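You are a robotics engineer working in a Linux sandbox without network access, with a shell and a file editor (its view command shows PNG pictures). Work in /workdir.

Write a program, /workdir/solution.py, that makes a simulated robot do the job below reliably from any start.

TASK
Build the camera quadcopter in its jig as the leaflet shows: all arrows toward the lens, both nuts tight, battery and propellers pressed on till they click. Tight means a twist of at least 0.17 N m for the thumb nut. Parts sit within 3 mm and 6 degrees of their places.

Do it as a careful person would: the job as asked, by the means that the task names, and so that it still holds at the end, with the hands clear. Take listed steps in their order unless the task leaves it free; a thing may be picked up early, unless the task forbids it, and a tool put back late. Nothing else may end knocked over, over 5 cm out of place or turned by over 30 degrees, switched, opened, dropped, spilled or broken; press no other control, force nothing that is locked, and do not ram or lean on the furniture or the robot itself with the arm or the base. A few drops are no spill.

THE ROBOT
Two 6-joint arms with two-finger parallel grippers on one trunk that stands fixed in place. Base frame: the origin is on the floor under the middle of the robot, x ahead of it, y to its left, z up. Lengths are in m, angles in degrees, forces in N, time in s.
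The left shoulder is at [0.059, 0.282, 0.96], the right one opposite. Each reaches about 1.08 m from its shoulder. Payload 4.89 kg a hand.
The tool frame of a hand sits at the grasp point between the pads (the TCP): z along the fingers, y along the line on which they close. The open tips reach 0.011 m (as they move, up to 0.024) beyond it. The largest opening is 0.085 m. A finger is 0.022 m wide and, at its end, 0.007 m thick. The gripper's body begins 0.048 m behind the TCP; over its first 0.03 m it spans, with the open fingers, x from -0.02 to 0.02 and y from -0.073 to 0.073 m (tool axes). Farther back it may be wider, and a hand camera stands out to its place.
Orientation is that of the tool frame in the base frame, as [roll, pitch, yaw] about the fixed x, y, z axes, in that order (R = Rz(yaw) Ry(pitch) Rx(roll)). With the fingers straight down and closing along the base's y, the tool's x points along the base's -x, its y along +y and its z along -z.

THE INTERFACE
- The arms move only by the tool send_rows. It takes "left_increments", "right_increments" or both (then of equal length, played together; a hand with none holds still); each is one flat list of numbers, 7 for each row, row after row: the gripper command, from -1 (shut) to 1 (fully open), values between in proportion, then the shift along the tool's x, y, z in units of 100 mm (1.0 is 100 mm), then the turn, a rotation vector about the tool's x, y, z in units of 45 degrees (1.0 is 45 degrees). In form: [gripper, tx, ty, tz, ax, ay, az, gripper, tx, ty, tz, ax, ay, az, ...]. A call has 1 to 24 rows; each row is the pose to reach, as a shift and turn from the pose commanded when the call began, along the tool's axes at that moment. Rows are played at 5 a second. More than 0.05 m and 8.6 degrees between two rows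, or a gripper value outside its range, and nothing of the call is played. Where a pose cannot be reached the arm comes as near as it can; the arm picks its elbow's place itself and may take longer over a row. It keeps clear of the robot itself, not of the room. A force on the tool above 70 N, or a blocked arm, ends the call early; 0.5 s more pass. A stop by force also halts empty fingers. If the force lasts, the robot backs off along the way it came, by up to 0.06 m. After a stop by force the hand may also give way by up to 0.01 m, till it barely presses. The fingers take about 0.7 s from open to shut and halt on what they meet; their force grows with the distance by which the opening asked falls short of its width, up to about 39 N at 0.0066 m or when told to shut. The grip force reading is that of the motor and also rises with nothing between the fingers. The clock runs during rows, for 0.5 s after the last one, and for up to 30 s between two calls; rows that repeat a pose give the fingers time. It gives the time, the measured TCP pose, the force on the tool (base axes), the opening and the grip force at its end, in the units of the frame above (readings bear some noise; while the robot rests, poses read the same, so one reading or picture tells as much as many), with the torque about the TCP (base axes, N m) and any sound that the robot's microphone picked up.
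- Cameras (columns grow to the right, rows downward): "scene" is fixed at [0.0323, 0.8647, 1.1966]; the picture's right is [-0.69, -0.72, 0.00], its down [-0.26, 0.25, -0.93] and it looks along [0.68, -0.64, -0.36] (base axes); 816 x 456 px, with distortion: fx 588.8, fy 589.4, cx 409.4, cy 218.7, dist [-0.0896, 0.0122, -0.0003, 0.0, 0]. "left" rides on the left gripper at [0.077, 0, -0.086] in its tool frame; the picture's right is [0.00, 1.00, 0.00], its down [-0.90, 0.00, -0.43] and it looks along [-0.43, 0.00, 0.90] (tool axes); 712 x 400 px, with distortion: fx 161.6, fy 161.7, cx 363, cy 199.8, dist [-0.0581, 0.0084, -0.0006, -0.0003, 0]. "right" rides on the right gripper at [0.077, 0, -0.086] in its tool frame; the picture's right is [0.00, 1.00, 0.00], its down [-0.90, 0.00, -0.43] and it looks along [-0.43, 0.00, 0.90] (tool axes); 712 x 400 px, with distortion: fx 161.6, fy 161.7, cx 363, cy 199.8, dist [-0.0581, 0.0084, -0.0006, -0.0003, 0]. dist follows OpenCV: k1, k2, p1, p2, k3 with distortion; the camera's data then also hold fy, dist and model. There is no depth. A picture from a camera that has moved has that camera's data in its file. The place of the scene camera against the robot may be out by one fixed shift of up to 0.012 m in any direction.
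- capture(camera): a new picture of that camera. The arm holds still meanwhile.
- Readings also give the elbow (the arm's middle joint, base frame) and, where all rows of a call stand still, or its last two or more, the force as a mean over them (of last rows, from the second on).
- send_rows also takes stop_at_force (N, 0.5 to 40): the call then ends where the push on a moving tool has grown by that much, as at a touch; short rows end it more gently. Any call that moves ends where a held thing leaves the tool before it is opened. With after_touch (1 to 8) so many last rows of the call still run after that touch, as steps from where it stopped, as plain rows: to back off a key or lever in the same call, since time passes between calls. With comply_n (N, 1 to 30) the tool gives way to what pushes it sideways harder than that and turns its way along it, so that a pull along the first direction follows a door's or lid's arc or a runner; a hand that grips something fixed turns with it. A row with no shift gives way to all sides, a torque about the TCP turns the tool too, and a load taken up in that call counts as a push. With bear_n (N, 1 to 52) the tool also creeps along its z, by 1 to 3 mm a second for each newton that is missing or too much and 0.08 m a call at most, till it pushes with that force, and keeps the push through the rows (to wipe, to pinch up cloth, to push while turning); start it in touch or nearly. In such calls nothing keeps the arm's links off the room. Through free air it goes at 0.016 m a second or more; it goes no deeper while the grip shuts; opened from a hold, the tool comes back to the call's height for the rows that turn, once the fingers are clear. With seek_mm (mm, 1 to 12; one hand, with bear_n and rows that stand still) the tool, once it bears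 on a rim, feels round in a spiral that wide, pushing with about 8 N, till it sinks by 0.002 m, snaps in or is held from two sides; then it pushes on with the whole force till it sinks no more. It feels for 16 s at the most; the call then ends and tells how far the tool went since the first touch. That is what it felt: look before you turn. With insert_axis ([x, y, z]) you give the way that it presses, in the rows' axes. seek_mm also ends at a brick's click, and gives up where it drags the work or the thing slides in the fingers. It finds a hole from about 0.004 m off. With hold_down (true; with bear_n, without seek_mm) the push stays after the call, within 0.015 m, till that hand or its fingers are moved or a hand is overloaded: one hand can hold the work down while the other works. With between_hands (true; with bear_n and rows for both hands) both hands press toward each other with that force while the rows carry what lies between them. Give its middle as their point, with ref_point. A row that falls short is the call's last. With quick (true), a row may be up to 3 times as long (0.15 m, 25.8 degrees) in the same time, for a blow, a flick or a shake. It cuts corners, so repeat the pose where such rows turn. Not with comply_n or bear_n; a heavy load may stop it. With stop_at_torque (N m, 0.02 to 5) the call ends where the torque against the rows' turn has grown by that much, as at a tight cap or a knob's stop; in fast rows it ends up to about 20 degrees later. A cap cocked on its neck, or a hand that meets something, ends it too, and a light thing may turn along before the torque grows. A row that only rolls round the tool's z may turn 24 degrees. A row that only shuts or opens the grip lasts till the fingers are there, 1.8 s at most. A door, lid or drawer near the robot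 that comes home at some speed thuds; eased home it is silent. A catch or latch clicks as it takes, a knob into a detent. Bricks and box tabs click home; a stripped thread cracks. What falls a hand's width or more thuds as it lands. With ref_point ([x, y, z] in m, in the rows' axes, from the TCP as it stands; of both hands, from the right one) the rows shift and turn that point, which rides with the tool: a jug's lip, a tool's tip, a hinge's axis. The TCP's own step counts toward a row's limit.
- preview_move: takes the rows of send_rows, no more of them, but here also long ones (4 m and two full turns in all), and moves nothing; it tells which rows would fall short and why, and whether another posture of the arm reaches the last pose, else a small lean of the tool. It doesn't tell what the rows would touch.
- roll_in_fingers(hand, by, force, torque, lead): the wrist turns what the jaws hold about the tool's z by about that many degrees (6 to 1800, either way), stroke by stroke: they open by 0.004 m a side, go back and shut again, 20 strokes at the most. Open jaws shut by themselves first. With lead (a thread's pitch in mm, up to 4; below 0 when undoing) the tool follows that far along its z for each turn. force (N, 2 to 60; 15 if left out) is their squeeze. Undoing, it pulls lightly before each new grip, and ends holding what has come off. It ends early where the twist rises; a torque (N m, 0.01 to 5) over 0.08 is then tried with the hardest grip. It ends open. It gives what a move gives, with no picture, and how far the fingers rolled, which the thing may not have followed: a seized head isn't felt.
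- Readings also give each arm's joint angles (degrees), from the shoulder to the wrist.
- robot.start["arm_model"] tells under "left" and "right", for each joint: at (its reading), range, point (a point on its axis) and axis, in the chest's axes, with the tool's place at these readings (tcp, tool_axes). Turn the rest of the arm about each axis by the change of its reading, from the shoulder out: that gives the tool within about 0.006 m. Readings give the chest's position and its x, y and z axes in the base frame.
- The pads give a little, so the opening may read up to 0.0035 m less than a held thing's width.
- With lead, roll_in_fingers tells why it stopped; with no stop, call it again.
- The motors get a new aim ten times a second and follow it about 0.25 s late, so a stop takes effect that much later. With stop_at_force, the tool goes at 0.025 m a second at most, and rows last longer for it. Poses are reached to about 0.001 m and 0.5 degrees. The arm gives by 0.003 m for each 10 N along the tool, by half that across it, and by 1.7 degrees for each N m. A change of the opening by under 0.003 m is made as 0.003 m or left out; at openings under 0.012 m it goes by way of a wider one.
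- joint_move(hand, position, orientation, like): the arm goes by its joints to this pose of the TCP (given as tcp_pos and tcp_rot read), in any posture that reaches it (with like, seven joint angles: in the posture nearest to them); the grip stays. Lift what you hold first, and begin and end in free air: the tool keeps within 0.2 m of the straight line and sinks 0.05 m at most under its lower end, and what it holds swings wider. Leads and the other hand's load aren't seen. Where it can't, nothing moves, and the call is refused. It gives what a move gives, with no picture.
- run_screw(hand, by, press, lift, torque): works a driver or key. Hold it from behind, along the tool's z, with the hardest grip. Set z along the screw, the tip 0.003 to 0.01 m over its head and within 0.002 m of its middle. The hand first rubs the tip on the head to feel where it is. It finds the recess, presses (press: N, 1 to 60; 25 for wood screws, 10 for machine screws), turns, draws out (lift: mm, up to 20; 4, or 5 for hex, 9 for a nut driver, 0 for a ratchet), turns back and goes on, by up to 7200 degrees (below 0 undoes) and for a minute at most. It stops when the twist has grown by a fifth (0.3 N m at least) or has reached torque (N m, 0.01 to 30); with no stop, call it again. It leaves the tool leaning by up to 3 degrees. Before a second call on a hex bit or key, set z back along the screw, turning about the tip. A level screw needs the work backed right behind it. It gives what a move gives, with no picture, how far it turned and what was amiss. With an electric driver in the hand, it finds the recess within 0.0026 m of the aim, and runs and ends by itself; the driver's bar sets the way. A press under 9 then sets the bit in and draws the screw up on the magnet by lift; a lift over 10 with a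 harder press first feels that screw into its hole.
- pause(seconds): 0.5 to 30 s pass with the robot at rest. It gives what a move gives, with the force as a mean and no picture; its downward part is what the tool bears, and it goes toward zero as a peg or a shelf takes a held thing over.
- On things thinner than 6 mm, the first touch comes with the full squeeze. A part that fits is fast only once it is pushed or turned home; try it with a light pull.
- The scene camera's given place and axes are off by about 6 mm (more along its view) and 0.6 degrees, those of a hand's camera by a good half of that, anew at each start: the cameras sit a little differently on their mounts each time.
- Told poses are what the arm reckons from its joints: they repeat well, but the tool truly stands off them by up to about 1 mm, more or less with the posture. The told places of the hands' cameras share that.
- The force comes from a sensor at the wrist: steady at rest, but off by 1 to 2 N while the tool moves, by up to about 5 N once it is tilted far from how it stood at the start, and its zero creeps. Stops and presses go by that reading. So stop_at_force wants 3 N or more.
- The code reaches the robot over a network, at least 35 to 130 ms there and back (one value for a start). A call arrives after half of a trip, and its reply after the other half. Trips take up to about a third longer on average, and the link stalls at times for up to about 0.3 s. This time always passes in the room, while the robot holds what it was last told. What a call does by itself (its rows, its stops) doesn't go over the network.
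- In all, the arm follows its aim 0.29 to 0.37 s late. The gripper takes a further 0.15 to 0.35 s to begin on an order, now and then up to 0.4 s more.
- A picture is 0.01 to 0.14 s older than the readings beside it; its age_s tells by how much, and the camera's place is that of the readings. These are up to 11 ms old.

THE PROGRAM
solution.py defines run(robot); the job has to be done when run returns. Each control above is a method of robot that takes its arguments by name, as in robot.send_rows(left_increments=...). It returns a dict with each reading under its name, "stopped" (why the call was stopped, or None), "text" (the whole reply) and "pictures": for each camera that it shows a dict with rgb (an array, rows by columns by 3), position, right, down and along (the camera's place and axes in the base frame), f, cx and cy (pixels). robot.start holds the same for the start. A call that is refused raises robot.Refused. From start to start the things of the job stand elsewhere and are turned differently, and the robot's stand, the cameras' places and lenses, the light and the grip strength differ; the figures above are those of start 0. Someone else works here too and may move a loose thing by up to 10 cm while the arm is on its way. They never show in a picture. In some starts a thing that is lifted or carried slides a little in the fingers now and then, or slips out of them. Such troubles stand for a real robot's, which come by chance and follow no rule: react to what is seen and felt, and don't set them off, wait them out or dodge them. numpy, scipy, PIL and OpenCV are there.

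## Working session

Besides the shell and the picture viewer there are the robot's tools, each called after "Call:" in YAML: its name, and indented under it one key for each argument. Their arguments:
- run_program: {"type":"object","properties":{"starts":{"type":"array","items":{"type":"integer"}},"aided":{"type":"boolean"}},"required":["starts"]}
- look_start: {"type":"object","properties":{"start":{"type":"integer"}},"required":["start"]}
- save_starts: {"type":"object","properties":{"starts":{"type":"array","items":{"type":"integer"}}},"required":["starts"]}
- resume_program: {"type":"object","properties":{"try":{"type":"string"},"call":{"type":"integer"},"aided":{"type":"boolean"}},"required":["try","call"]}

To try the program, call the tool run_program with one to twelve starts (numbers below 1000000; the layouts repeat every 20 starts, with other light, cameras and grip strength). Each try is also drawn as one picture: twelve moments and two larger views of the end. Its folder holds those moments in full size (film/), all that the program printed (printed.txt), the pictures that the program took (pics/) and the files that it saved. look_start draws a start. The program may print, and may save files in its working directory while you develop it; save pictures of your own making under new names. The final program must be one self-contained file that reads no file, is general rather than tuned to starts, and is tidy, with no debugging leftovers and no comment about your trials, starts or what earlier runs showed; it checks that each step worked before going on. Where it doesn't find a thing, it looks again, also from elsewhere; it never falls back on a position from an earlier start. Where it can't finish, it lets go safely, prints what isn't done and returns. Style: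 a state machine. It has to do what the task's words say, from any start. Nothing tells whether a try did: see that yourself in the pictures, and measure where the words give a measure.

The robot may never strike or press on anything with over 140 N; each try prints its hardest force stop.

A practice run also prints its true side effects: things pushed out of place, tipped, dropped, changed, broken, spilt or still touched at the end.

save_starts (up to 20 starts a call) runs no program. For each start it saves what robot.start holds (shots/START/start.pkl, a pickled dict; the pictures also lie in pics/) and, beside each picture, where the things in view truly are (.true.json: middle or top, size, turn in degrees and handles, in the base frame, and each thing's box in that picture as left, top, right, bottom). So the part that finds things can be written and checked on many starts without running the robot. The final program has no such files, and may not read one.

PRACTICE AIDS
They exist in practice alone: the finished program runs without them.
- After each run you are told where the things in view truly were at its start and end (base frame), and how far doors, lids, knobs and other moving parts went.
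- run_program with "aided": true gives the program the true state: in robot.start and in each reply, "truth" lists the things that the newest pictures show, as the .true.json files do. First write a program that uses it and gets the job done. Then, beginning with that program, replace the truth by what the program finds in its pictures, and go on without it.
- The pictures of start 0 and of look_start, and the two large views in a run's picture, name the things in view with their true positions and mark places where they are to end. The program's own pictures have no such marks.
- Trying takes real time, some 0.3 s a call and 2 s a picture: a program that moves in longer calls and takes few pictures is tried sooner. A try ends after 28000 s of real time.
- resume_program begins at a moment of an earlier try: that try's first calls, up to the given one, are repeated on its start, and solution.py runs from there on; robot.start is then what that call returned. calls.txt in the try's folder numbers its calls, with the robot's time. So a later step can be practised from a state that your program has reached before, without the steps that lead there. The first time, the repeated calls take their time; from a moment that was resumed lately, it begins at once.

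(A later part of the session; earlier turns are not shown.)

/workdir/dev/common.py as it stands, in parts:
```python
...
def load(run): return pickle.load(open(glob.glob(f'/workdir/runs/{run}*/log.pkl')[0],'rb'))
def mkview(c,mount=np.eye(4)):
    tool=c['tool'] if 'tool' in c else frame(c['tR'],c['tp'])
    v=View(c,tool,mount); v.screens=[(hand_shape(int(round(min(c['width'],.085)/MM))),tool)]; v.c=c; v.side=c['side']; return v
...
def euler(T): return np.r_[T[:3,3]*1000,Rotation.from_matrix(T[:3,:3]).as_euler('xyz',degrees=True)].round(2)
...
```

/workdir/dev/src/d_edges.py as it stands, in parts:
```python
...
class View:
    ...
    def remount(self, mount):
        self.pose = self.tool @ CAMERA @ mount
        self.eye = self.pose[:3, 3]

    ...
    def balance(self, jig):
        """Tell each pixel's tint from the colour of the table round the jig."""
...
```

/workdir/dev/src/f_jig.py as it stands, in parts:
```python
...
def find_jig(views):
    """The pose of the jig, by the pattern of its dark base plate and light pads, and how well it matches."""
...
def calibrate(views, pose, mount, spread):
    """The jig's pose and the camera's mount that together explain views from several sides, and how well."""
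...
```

```bash
cd /workdir; cat dev/common.py dev/labels.py dev/exp/survey.py dev/fake.py dev/build.py; cat /tmp/t.py; cat dev/shape.py
```

```text
import sys,pickle,glob,json,time; sys.path[:0]=['/workdir/dev','/workdir/dev/src']
from d_edges import *
from PIL import Image, ImageDraw
np.set_printoptions(precision=3,suppress=True,linewidth=200)
def load(run): return pickle.load(open(glob.glob(f'/workdir/runs/{run}*/log.pkl')[0],'rb'))
def mkview(c,mount=np.eye(4)):
    tool=c['tool'] if 'tool' in c else frame(c['tR'],c['tp'])
    v=View(c,tool,mount); v.screens=[(hand_shape(int(round(min(c['width'],.085)/MM))),tool)]; v.c=c; v.side=c['side']; return v
def gam(a,g=.7): return Image.fromarray((255*(np.clip(a,0,255)/255)**g).astype('u1'))
def sheet(ims,path='/tmp/a.png',cols=3,cell=(600,500)):
    rows=(len(ims)+cols-1)//cols
    W=Image.new('RGB',(cols*cell[0],rows*cell[1]))
    for i,im in enumerate(ims):
        k=min(cell[0]/im.width,cell[1]/im.height)
        if k<1: im=im.resize((int(im.width*k),int(im.height*k)),Image.LANCZOS)
        W.paste(im,((i%cols)*cell[0],(i//cols)*cell[1]))
    W.save(path)
def overlay(view,outs,s=5,box=None,pad=12,gamma=0.7):
    px=np.vstack([o.pixels for o in outs])
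    if box is None:
        if not len(px): return Image.new('RGB',(10,10))
        lo=np.maximum(px.min(0)-pad,0).astype(int);hi=np.minimum(px.max(0)+pad,view.size).astype(int)
    else: lo,hi=np.array(box[:2]),np.array(box[2:])
    im=gam(view.rgb[lo[1]:hi[1],lo[0]:hi[0]],gamma).resize(tuple(((hi-lo)*s).astype(int)),Image.BICUBIC)
    d=ImageDraw.Draw(im)
    for o in outs:
        for p,n,f,w in zip(o.pixels,o.normal,o.offset,o.weight):
            a=(p-lo+.5)*s;b=(p+n*f-lo+.5)*s
            if w>0.1: d.line([*a,*b],fill='red')
            d.rectangle([a[0]-.5,a[1]-.5,a[0]+.5,a[1]+.5],fill='cyan' if w>0.1 else 'magenta')
    return im
def crop(view,point,half=.05,s=4,gamma=.7):
    p=view.project(np.array(point)[None])[0]; r=max(8,int(half*161.6/np.linalg.norm(point-view.eye)))
    im=gam(view.rgb,gamma).crop((int(p[0]-r),int(p[1]-r),int(p[0]+r),int(p[1]+r)))
    return im.resize((int(2*r*s),)*2,Image.BICUBIC)
def euler(T): return np.r_[T[:3,3]*1000,Rotation.from_matrix(T[:3,:3]).as_euler('xyz',degrees=True)].round(2)
def survey(run,tags=('calib','survey')):
    d=glob.glob(f'/workdir/runs/{run}*/')[0]; info=pickle.load(open(d+'info.pkl','rb'))
    V=[mkview(c,info[c['side']][1]) for c in load(run) if c['tag'][0] in tags]
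    return V,info['left'][0]
def truth(layout):
    out=[]
    for f in glob.glob(f'/workdir/shots/{layout%20}/pics/*.true.json'):
        for t in json.load(open(f))['things']:
            if not any(t['name']==u['name'] and t['centre']==u['centre'] for u in out): out.append(t)
    return out
def orth(v,T,xr,yr,z,s):
    xs=np.arange(xr[0],xr[1],1/s); ys=np.arange(yr[1],yr[0],-1/s)
    P=apply(T,np.stack([*np.meshgrid(xs,ys),np.full((len(ys),len(xs)),z)],-1)*MM)
    return cv2.remap(v.rgb,v.project(P).astype('f4'),None,cv2.INTER_CUBIC),P
def ticks(im,xr,yr,s,step):
    d=ImageDraw.Draw(im)
    for x in range(int(np.ceil(xr[0]/step))*step,int(xr[1]),step):
        d.text(((x-xr[0])*s+2,0),str(x),fill='yellow')
        for y in range(int(np.ceil(yr[0]/step))*step,int(yr[1]),step):
            u,v=(x-xr[0])*s,(yr[1]-y)*s
            d.line([u-2,v,u+2,v],fill='cyan');d.line([u,v-2,u,v+2],fill='cyan')
    for y in range(int(np.ceil(yr[0]/step))*step,int(yr[1]),step): d.text((0,(yr[1]-y)*s-10),str(y),fill='yellow')
    return im
def mosaic(V,T,xr,yr,z,s):
    best=None
    for v in V:
        im,P=orth(v,T,xr,yr,z,s); px=v.project(P)
        d=np.linalg.norm((P-v.eye)[...,:2],axis=-1)+10*(~v.inside(px,2)|(px[...,1]>215))
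        if best is None: best,out=d,im
        else: m=d<best; best[m]=d[m]; out[m]=im[m]
    return out
from common import *
from c_models import *
from shape import near,TT
MODELS={'motor arm':(arm_model(),0),'clamp plate':(clamp_model(),-90),'speed controller':(board_model('red'),-90),'flight controller':(board_model('purple'),-90),
 'flight camera':(camera_model(),-90),'spacer sleeve':(ring_model(6.35,26.3,3.15,'gold','tbw'),0),'top deck':(deck_model(),-90),'green propeller':(propeller_model('green',1),0),
 'orange propeller':(propeller_model('orange',-1),0),'thumb nut':(ring_model(12,14,3.1,'red','tw'),0),'yellow battery':(battery_model(),-90)}
EXTRA={52:[('yellow battery',(.649,-.352,.751),103)],58:[('yellow battery',(.708,-.404,.751),51)],55:[('yellow battery',(.492,-.013,.751),-35)]}
def table_colour(v,J):
    g=apply(J,np.array([(x,y,0) for x in np.arange(-.15,.22,.015) for y in np.arange(-.58,.58,.015) if max(abs(x),abs(y))>.11]))
    px=v.project(g); ok=v.inside(px)&(px[:,1]<215); d=np.linalg.norm(g-v.eye,axis=1)
    ok&=d<np.sort(d[ok])[min(600,ok.sum()-1)]
    return np.median(sample(v.smooth,px[ok][None])[0],0)
if __name__=='__main__':
    data={}
    for s in range(52,60):
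        V,J=survey(f'006_start{s}'); things=[(JIG,J,'jig')]
        TR=truth(s)+[dict(name=n,centre=c,yaw=y,tilt=0) for n,c,y in EXTRA.get(s,[])]
        for t in TR:
            if t['name'] not in MODELS or t['tilt']>6: continue
            M,dy=MODELS[t['name']]; T=TT(*t['centre'],t['yaw']+dy)@frame(origin=-M.centre)
            T,o=fit(M,T,near(V,t['centre']),(4,3,2),(.003,(3,3,3)))
            if support(o)>.3: things.append((M,T,t['name']))
            else: print('skip',s,t['name'],round(support(o),2))
        if s in(52,55):
            for M,(x,y,a) in zip(TRAYS,{52:[(-293,62,2),(265,-120,0),(210,50,-5)],55:[(-220,84,-1),(265,-119,0),(205,82,-8)]}[s]):
                T=J@frame(turn(Z,90))@TT(x*MM,y*MM,0,a); T,o=fit(M,T,near(V,T[:3,3]),(6,4,2),(.01,(.1,.1,3))); things.append((M,T,'tray'))
        for v in V:
            tc=table_colour(v,J); px=np.stack(np.meshgrid(np.arange(130,590),np.arange(0,215)),-1).reshape(-1,2); rays=v.rays(px)
            depth=np.full(len(px),np.inf); lab=np.full(len(px),'',dtype='U24')
            for M,T,name in things:
                c=apply(T,M.centre)-v.eye; r=np.flatnonzero(c@c-(rays@c)**2<M.radius**2)
                d,w,f=M.cast(apply(inverse(T),v.eye),rays[r]@T[:3,:3]); m=d<depth[r]
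                depth[r[m]]=d[m]; lab[r[m]]=np.char.add(M.colours(w,f)[m],np.char.add(np.where(f[m]==1,'/top/','/side/'),name[:9]))
            hit=v.eye+rays*((J[2,3]-v.eye[2])/rays[:,2])[:,None]; q=apply(inverse(J),hit)
            lab[(lab=='')&(abs(q[:,0]-.03)<.18)&(abs(q[:,1])<.57)&(rays[:,2]<0)]='table'
            lab=lab.reshape(215,460); F=np.log(v.smooth[:215,130:590]+6)-np.log(tc+6)
            for k in np.unique(lab):
                m=ndimage.binary_erosion(lab==k)
                if k and m.any(): f=F[m]; data.setdefault(str(k),[]).append(f[np.random.rand(len(f))<min(1,200/len(f))])
            data.setdefault('tc',[]).append(tc[None])
    data={k:np.vstack(v) for k,v in data.items()}
    pickle.dump(data,open('/workdir/dev/colours.pkl','wb'))
    for k,f in sorted(data.items()):
        if len(f)>150:
            g=np.c_[f.mean(1),f[:,0]-f[:,1],(f[:,0]+f[:,1])/2-f[:,2]] if k!='tc' else f
            print(f'{k:24s}{len(f):6d}',*['%6.2f'%x for x in np.percentile(g,[5,50,95],axis=0).T.ravel()])
import pickle, time, os
def facing(direction):
    return turn(Z, np.degrees(np.arctan2(direction[1], direction[0]))) @ DOWN
def run(robot):
    t0=time.time()
    hands=[Hand(robot,s) for s in ('left','right')]
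    world=World(hands); info={}
    views=[]
    for h in sorted(hands,key=lambda h:h.pose[1,3]*h.outward):
        h.move(frame(turn(Y,-12)@DOWN,(0.65,0.19*h.outward,1.02)),pace=2)
        TAG[:]=['first']; views.append(h.look())
    pose,q=find_jig(views)
    world.jig=Thing(JIG,pose)
    world.fixtures=[Thing(Model([lump([(x,y,z) for y in(-300,300) for x,z in((-140,0),(-210,255),(-400,0))],'x')]),pose)]
    try:
      for h in sorted(hands,key=lambda h:-np.linalg.norm(h.base-pose[:3,3])):
        J=world.jig.pose[:3,3]; r=unit((J-h.base)*[1,1,0]); views=[]
        for yaw,off,height,lean in ((-80*h.outward,.05,.17,0),(0,.15,.15,25),(0,.04,.19,0),(70*h.outward,.1,.17,15),(140*h.outward,.03,.16,0)):
            d=turn(Z,yaw)@r
            tool=world.viewpoint(h,J,J-off*d+height*Z,turn(np.cross(d,Z),lean)@facing(d),0.07)
            if tool is None: print('no view',h.side,yaw); continue
            world.travel(h,tool,2); TAG[:]=['calib']; views.append(h.look())
        T,h.mount,q=calibrate(views,world.jig.pose,h.mount,0.01)
        world.jig.pose=T; info[h.side]=(T,h.mount)
        print(h.side,(T[:3,3]*1000).round(2),round(heading(T),2),(difference(h.mount,np.eye(4))*np.repeat([1000,57.3],3)).round(2),round(q,2))
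        J=T[:3,3]
        for k,dy in enumerate((0.09,0.27,0.44)):
            for dx in (-0.17,-0.01,0.15)[::1 if k%2==0 else -1]:
                spot=J+(dx,dy*h.outward,0)
                tool=world.viewpoint(h,spot,spot+0.2*Z,facing(X),0.06)
                if tool is None: print('no view',h.side,dx,dy); continue
                world.travel(h,tool,1); TAG[:]=['survey']; h.look()
    except Setback as e: print('SETBACK',e)
    pickle.dump(RECORD,open('log.pkl','wb'))
    pickle.dump(info,open('info.pkl','wb'))
    print('real',round(time.time()-t0),'cpu',round(time.process_time()))
"""a kinematic stand-in for the robot, to catch plain errors"""
import pickle,numpy as np
from scipy.spatial.transform import Rotation as Rot
class Fake:
    class Refused(Exception): pass
    def __init__(s,layout,pics):
        s.start=pickle.load(open(f'/workdir/shots/{layout}/start.pkl','rb')); s.o=dict(s.start); s.pics=pics; s.t=0; s.n=0
    def send_rows(s,quick=False,**kw):
        s.n+=1
        for side in('left','right'):
            if side+'_increments' in kw:
                r=np.array(kw[side+'_increments']).reshape(-1,7); assert len(r)<=24
                P=np.vstack([[0,0,0],r[:,1:4]*.1]); Q=Rot.from_rotvec(np.vstack([[0,0,0],r[:,4:]*45]),degrees=True)
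                k=3 if quick else 1
                assert np.linalg.norm(np.diff(P,axis=0),axis=1).max()<=.05*k and np.degrees((Q[:-1].inv()*Q[1:]).magnitude()).max()<=8.6*k
                R=Rot.from_euler('xyz',s.o[side+'_tcp_rot'],degrees=True)
                s.o[side+'_tcp_pos']=list(s.o[side+'_tcp_pos']+R.apply(P[-1])); s.o[side+'_tcp_rot']=list((R*Q[-1]).as_euler('xyz',degrees=True)); s.t+=len(r)*.2+.5
        return dict(s.o)
    def capture(s,camera): return {'pictures':{camera:[p for p in s.pics if p['side']==camera][0]}}
"""build.py [--final] [extra.py ...]: join dev/src into solution.py (DEV lines are kept unless --final, DEV imports never)"""
import sys,glob,re,os
final='--final' in sys.argv
extra=[a for a in sys.argv[1:] if not a.startswith('--')]
upto=[a[7:] for a in sys.argv if a.startswith('--upto=')]
files=sorted(glob.glob('/workdir/dev/src/*.py'))
if upto: files=[f for f in files if os.path.basename(f)[0]<=upto[0]]
out=[]
for f in files+extra:
    lines=[l for l in open(f).read().split('\n') if not (l.endswith('# DEV') and (final or re.match(r'from [a-z]_\w+ import',l)))]
    out.append('\n'.join(lines).strip('\n'))
text='\n\n\n'.join(out)+'\n'
text=re.sub(r'\n{4,}','\n\n\n',text)
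compile(text,'solution.py','exec')
open('/workdir/solution.py','w').write(text)
print(len(text.split('\n')),'lines')
import sys; sys.path[:0]=['/workdir/dev']
from labels import *
from e_search import *
cv2.setNumThreads(1)
PER={'spacer sleeve':1,'thumb nut':1,'green propeller':180,'orange propeller':180,'yellow battery':180}
N={'motor arm':4,'spacer sleeve':2,'thumb nut':2,'green propeller':2,'orange propeller':2}
for s in map(int,sys.argv[1:]):
    V,J=survey(f'006_start{s}'); [v.balance(J) for v in V]
    plan=Plan(V,J[:3,3]+(.04,0,0),(.28,.6)); TR=truth(s)
    for name,(M,dy) in MODELS.items():
        t=time.time(); C=[]
        rests=[np.eye(3)]+([turn(X,90)] if 'prop' in name else [])
        for R in rests:
          for lift in(0,8): C+=plan.peaks(M,R,lift,N.get(name,1)+2,PER.get(name,360))
        t1=time.time(); out=[]
        for m,T in sorted(C,key=lambda c:-c[0]):
            c=apply(T,M.centre)
            if any(q>.55 and np.linalg.norm((apply(U,M.centre)-c)[:2])<.012 for q,_,U in out): continue
            T,o=fit(M,T,best_views(V,c,5),(7,5,3,2),(.01,15),stride=2); out.append((quality(o),m,T))
        txt=''
        for q,m,T in sorted(out,key=lambda c:-c[0])[:N.get(name,1)+2]:
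            c=apply(T,M.centre); tt=[u for u in TR if u['name']==name and np.linalg.norm(np.array(u['centre'])[:2]-c[:2])<.01]
            txt+=f' | q{q:.2f} m{m:.2f} '+(f"T{np.linalg.norm(tt[0]['centre']-c)*1000:.0f} {wrap(heading(T)-tt[0]['yaw']-dy):.0f} {angle_between(T[:3,2],Z):.0f}/{tt[0]['tilt']}" if tt else '-')
        print(s,name[:8],f'{t1-t:.1f} {time.time()-t1:.1f}',txt)
from common import *
from c_models import *
import inspect
def defaults(f): return {k:v.default for k,v in inspect.signature(f).parameters.items()}
def fitshape(sets,par,free,reaches=(4,3,2,2,1.5,1.5),psig=2.0):
    """sets: dict(build,views,pose,z)"""
    par=dict(par); par0=dict(par)
    for reach in reaches:
        n=6*len(sets)+len(free); J=[];D=[];W=[]; cache={}
        for si,S in enumerate(sets):
            b=S['build']
            if b not in cache: cache[b]=b(**par),[b(**{**par,k:par[k]+.003}) for k in free]
            M,Mp=cache[b]; S['outs']=[]; T=S['pose']
            for v in S['views']:
                o=Outline(v,M,T).measure(reach); S['outs'].append(o)
                j=np.zeros((len(o.points),n)); j[:,6*si:6*si+6]=o.jacobian(T[:3,3])
                eye=apply(inverse(T),v.eye); r0=M.edges(eye)[0]; P0=r0[o.index,:3]
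                for i,m in enumerate(Mp):
                    r1=m.edges(eye)[0]
                    if len(r1)!=len(r0): continue
                    dP=(r1[o.index,:3]-P0)/.003; dP[np.linalg.norm(dP,axis=1)>0.02]=0
                    j[:,n-len(free)+i]=((dP@T[:3,:3].T)*o.slope).sum(1)
                J.append(j);D.append(o.offset);W.append(o.weight)
        J=np.vstack(J);D=np.concatenate(D);W=np.concatenate(W)
        st=np.r_[np.tile(1/np.array([.01,.01,.01,.1,.1,.1])**2,len(sets)),np.full(len(free),1/psig**2)]; pull=np.zeros(n)
        for si,S in enumerate(sets):
            if 'z' in S:
                st[6*si+2]=1/1e-4**2*3; pull[6*si+2]=S['z']-S['pose'][2,3]
                st[6*si+3:6*si+5]=1/1e-4**2; pull[6*si+3:6*si+5]=rotvec(align(S['pose'][:3,2],Z))[:2]
        step,H=robust_step(J,D,W,max(0.35,reach/4),np.diag(st),pull)
        for si,S in enumerate(sets): S['pose']=nudged(S['pose'],step[6*si:6*si+6])
        for i,k in enumerate(free): par[k]+=step[n-len(free)+i]
        res=D-J@step
    g=W>0.25
    print('n',g.sum(),'med',np.median(np.abs(res[g])).round(3),'in.5',(np.abs(res[g])<.5).mean().round(2),' '.join(f'{k}={par[k]:.2f}' for k in free))
    return par
def near(V,P,d=.2):
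    return [v for v in V if np.linalg.norm((v.eye-P)[:2])<d and v.project(np.array(P)[None])[0,1]<205 and v.inside(v.project(np.array(P)[None]),15)[0]]
def TT(x,y,z,yaw): return frame(turn(Z,yaw),(x,y,z))
L3=pickle.load(open('/workdir/runs/003_start0/log.pkl','rb')); M3=pickle.load(open('/workdir/dev/mounts003.pkl','rb'))
def v3(idx): return [mkview(L3[i],M3[L3[i]['side']]) for i in idx]
```

View /workdir/start0/pics/000_scene.png

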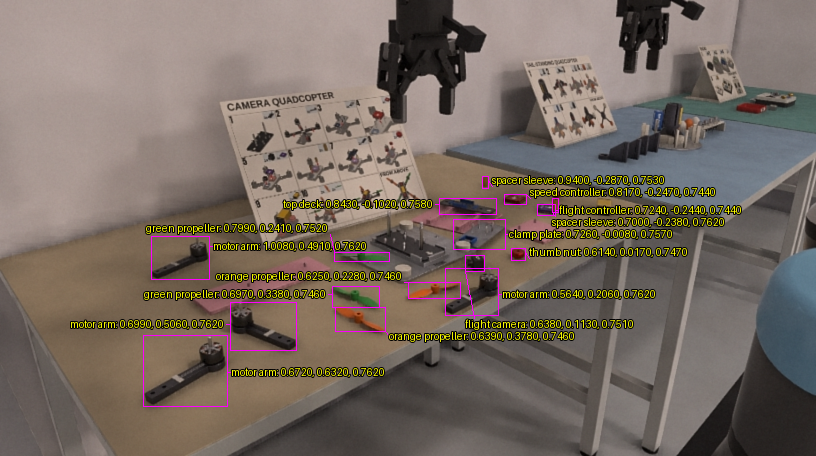

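```bash
cd /workdir; sed -i "s/'gold'/'yellow'/" dev/labels.py; python dev/build.py dev/exp/survey.py; cat > /tmp/c.py <<'E'
import sys; sys.path[:0]=['/workdir/dev']
from labels import *
from f_jig import *
for s in (52,55,57):
    L=load(f'006_start{s}'); V=[mkview(c) for c in L if c['tag'][0]=='first']
    T,q=find_jig(V); print(s,euler(T),round(q,2))
    for side in('left','right'):
        W=[mkview(c) for c in L if c['tag'][0]=='calib' and c['side']==side]
        for bal in(0,1):
            if bal: [v.remount(np.eye(4)) or v.balance(T) for v in W]
            U,m,q=calibrate(W,T,np.eye(4),0.01); print('  ',side,len(W),euler(U),euler(m),round(q,2))
E
python /tmp/c.py
```

```text
1041 lines
52 [735.74  -2.05 738.51  -0.    -0.   179.84] 0.67
   left 5 [ 728.88    0.14  739.44    0.06   -0.04 -179.91] [-0.64  0.83  1.38 -0.06  0.05 -0.11] 0.59
   left 5 [ 728.87    0.13  739.43    0.06   -0.04 -179.91] [-0.64  0.83  1.39 -0.06  0.05 -0.11] 0.59
   right 5 [ 729.93    0.17  740.92   -0.04    0.2  -179.94] [ 1.85 -3.33 -6.37 -0.09 -0.05 -0.17] 0.63
   right 5 [ 729.93    0.18  740.89   -0.05    0.2  -179.94] [ 1.86 -3.33 -6.34 -0.09 -0.05 -0.17] 0.63
55 [ 633.94   44.72  731.12    0.      0.   -179.95] 0.78
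   left 5 [628.79  49.23 739.43   0.02   0.01 179.93] [ 1.8  -1.35 -6.48  0.03 -0.03  0.26] 0.61
   left 5 [628.79  49.23 739.43   0.02   0.01 179.93] [ 1.79 -1.36 -6.49  0.02 -0.03  0.26] 0.61
   right 5 [ 630.63   50.3   740.22   -0.13    0.15 -179.96] [ 2.16  4.26 -7.26  0.17  0.31  0.16] 0.61
   right 5 [ 630.63   50.3   740.21   -0.14    0.15 -179.96] [ 2.15  4.26 -7.25  0.17  0.32  0.16] 0.61
57 [629.67  99.29 735.65  -0.    -0.   179.99] 0.75
   left 5 [630.24  99.93 739.36   0.01   0.02 179.73] [-0.14  2.46 -4.03 -0.05 -0.1   0.2 ] 0.57
   left 5 [630.24  99.94 739.36   0.01   0.02 179.73] [-0.12  2.46 -4.03 -0.05 -0.1   0.2 ] 0.57
   right 5 [630.09  99.87 739.62  -0.09   0.07 179.95] [ 6.87  0.87  0.59 -0.23 -0.25 -0.  ] 0.59
   right 5 [630.09  99.86 739.63  -0.09   0.08 179.95] [ 6.87  0.87  0.58 -0.22 -0.25 -0.01] 0.58
```

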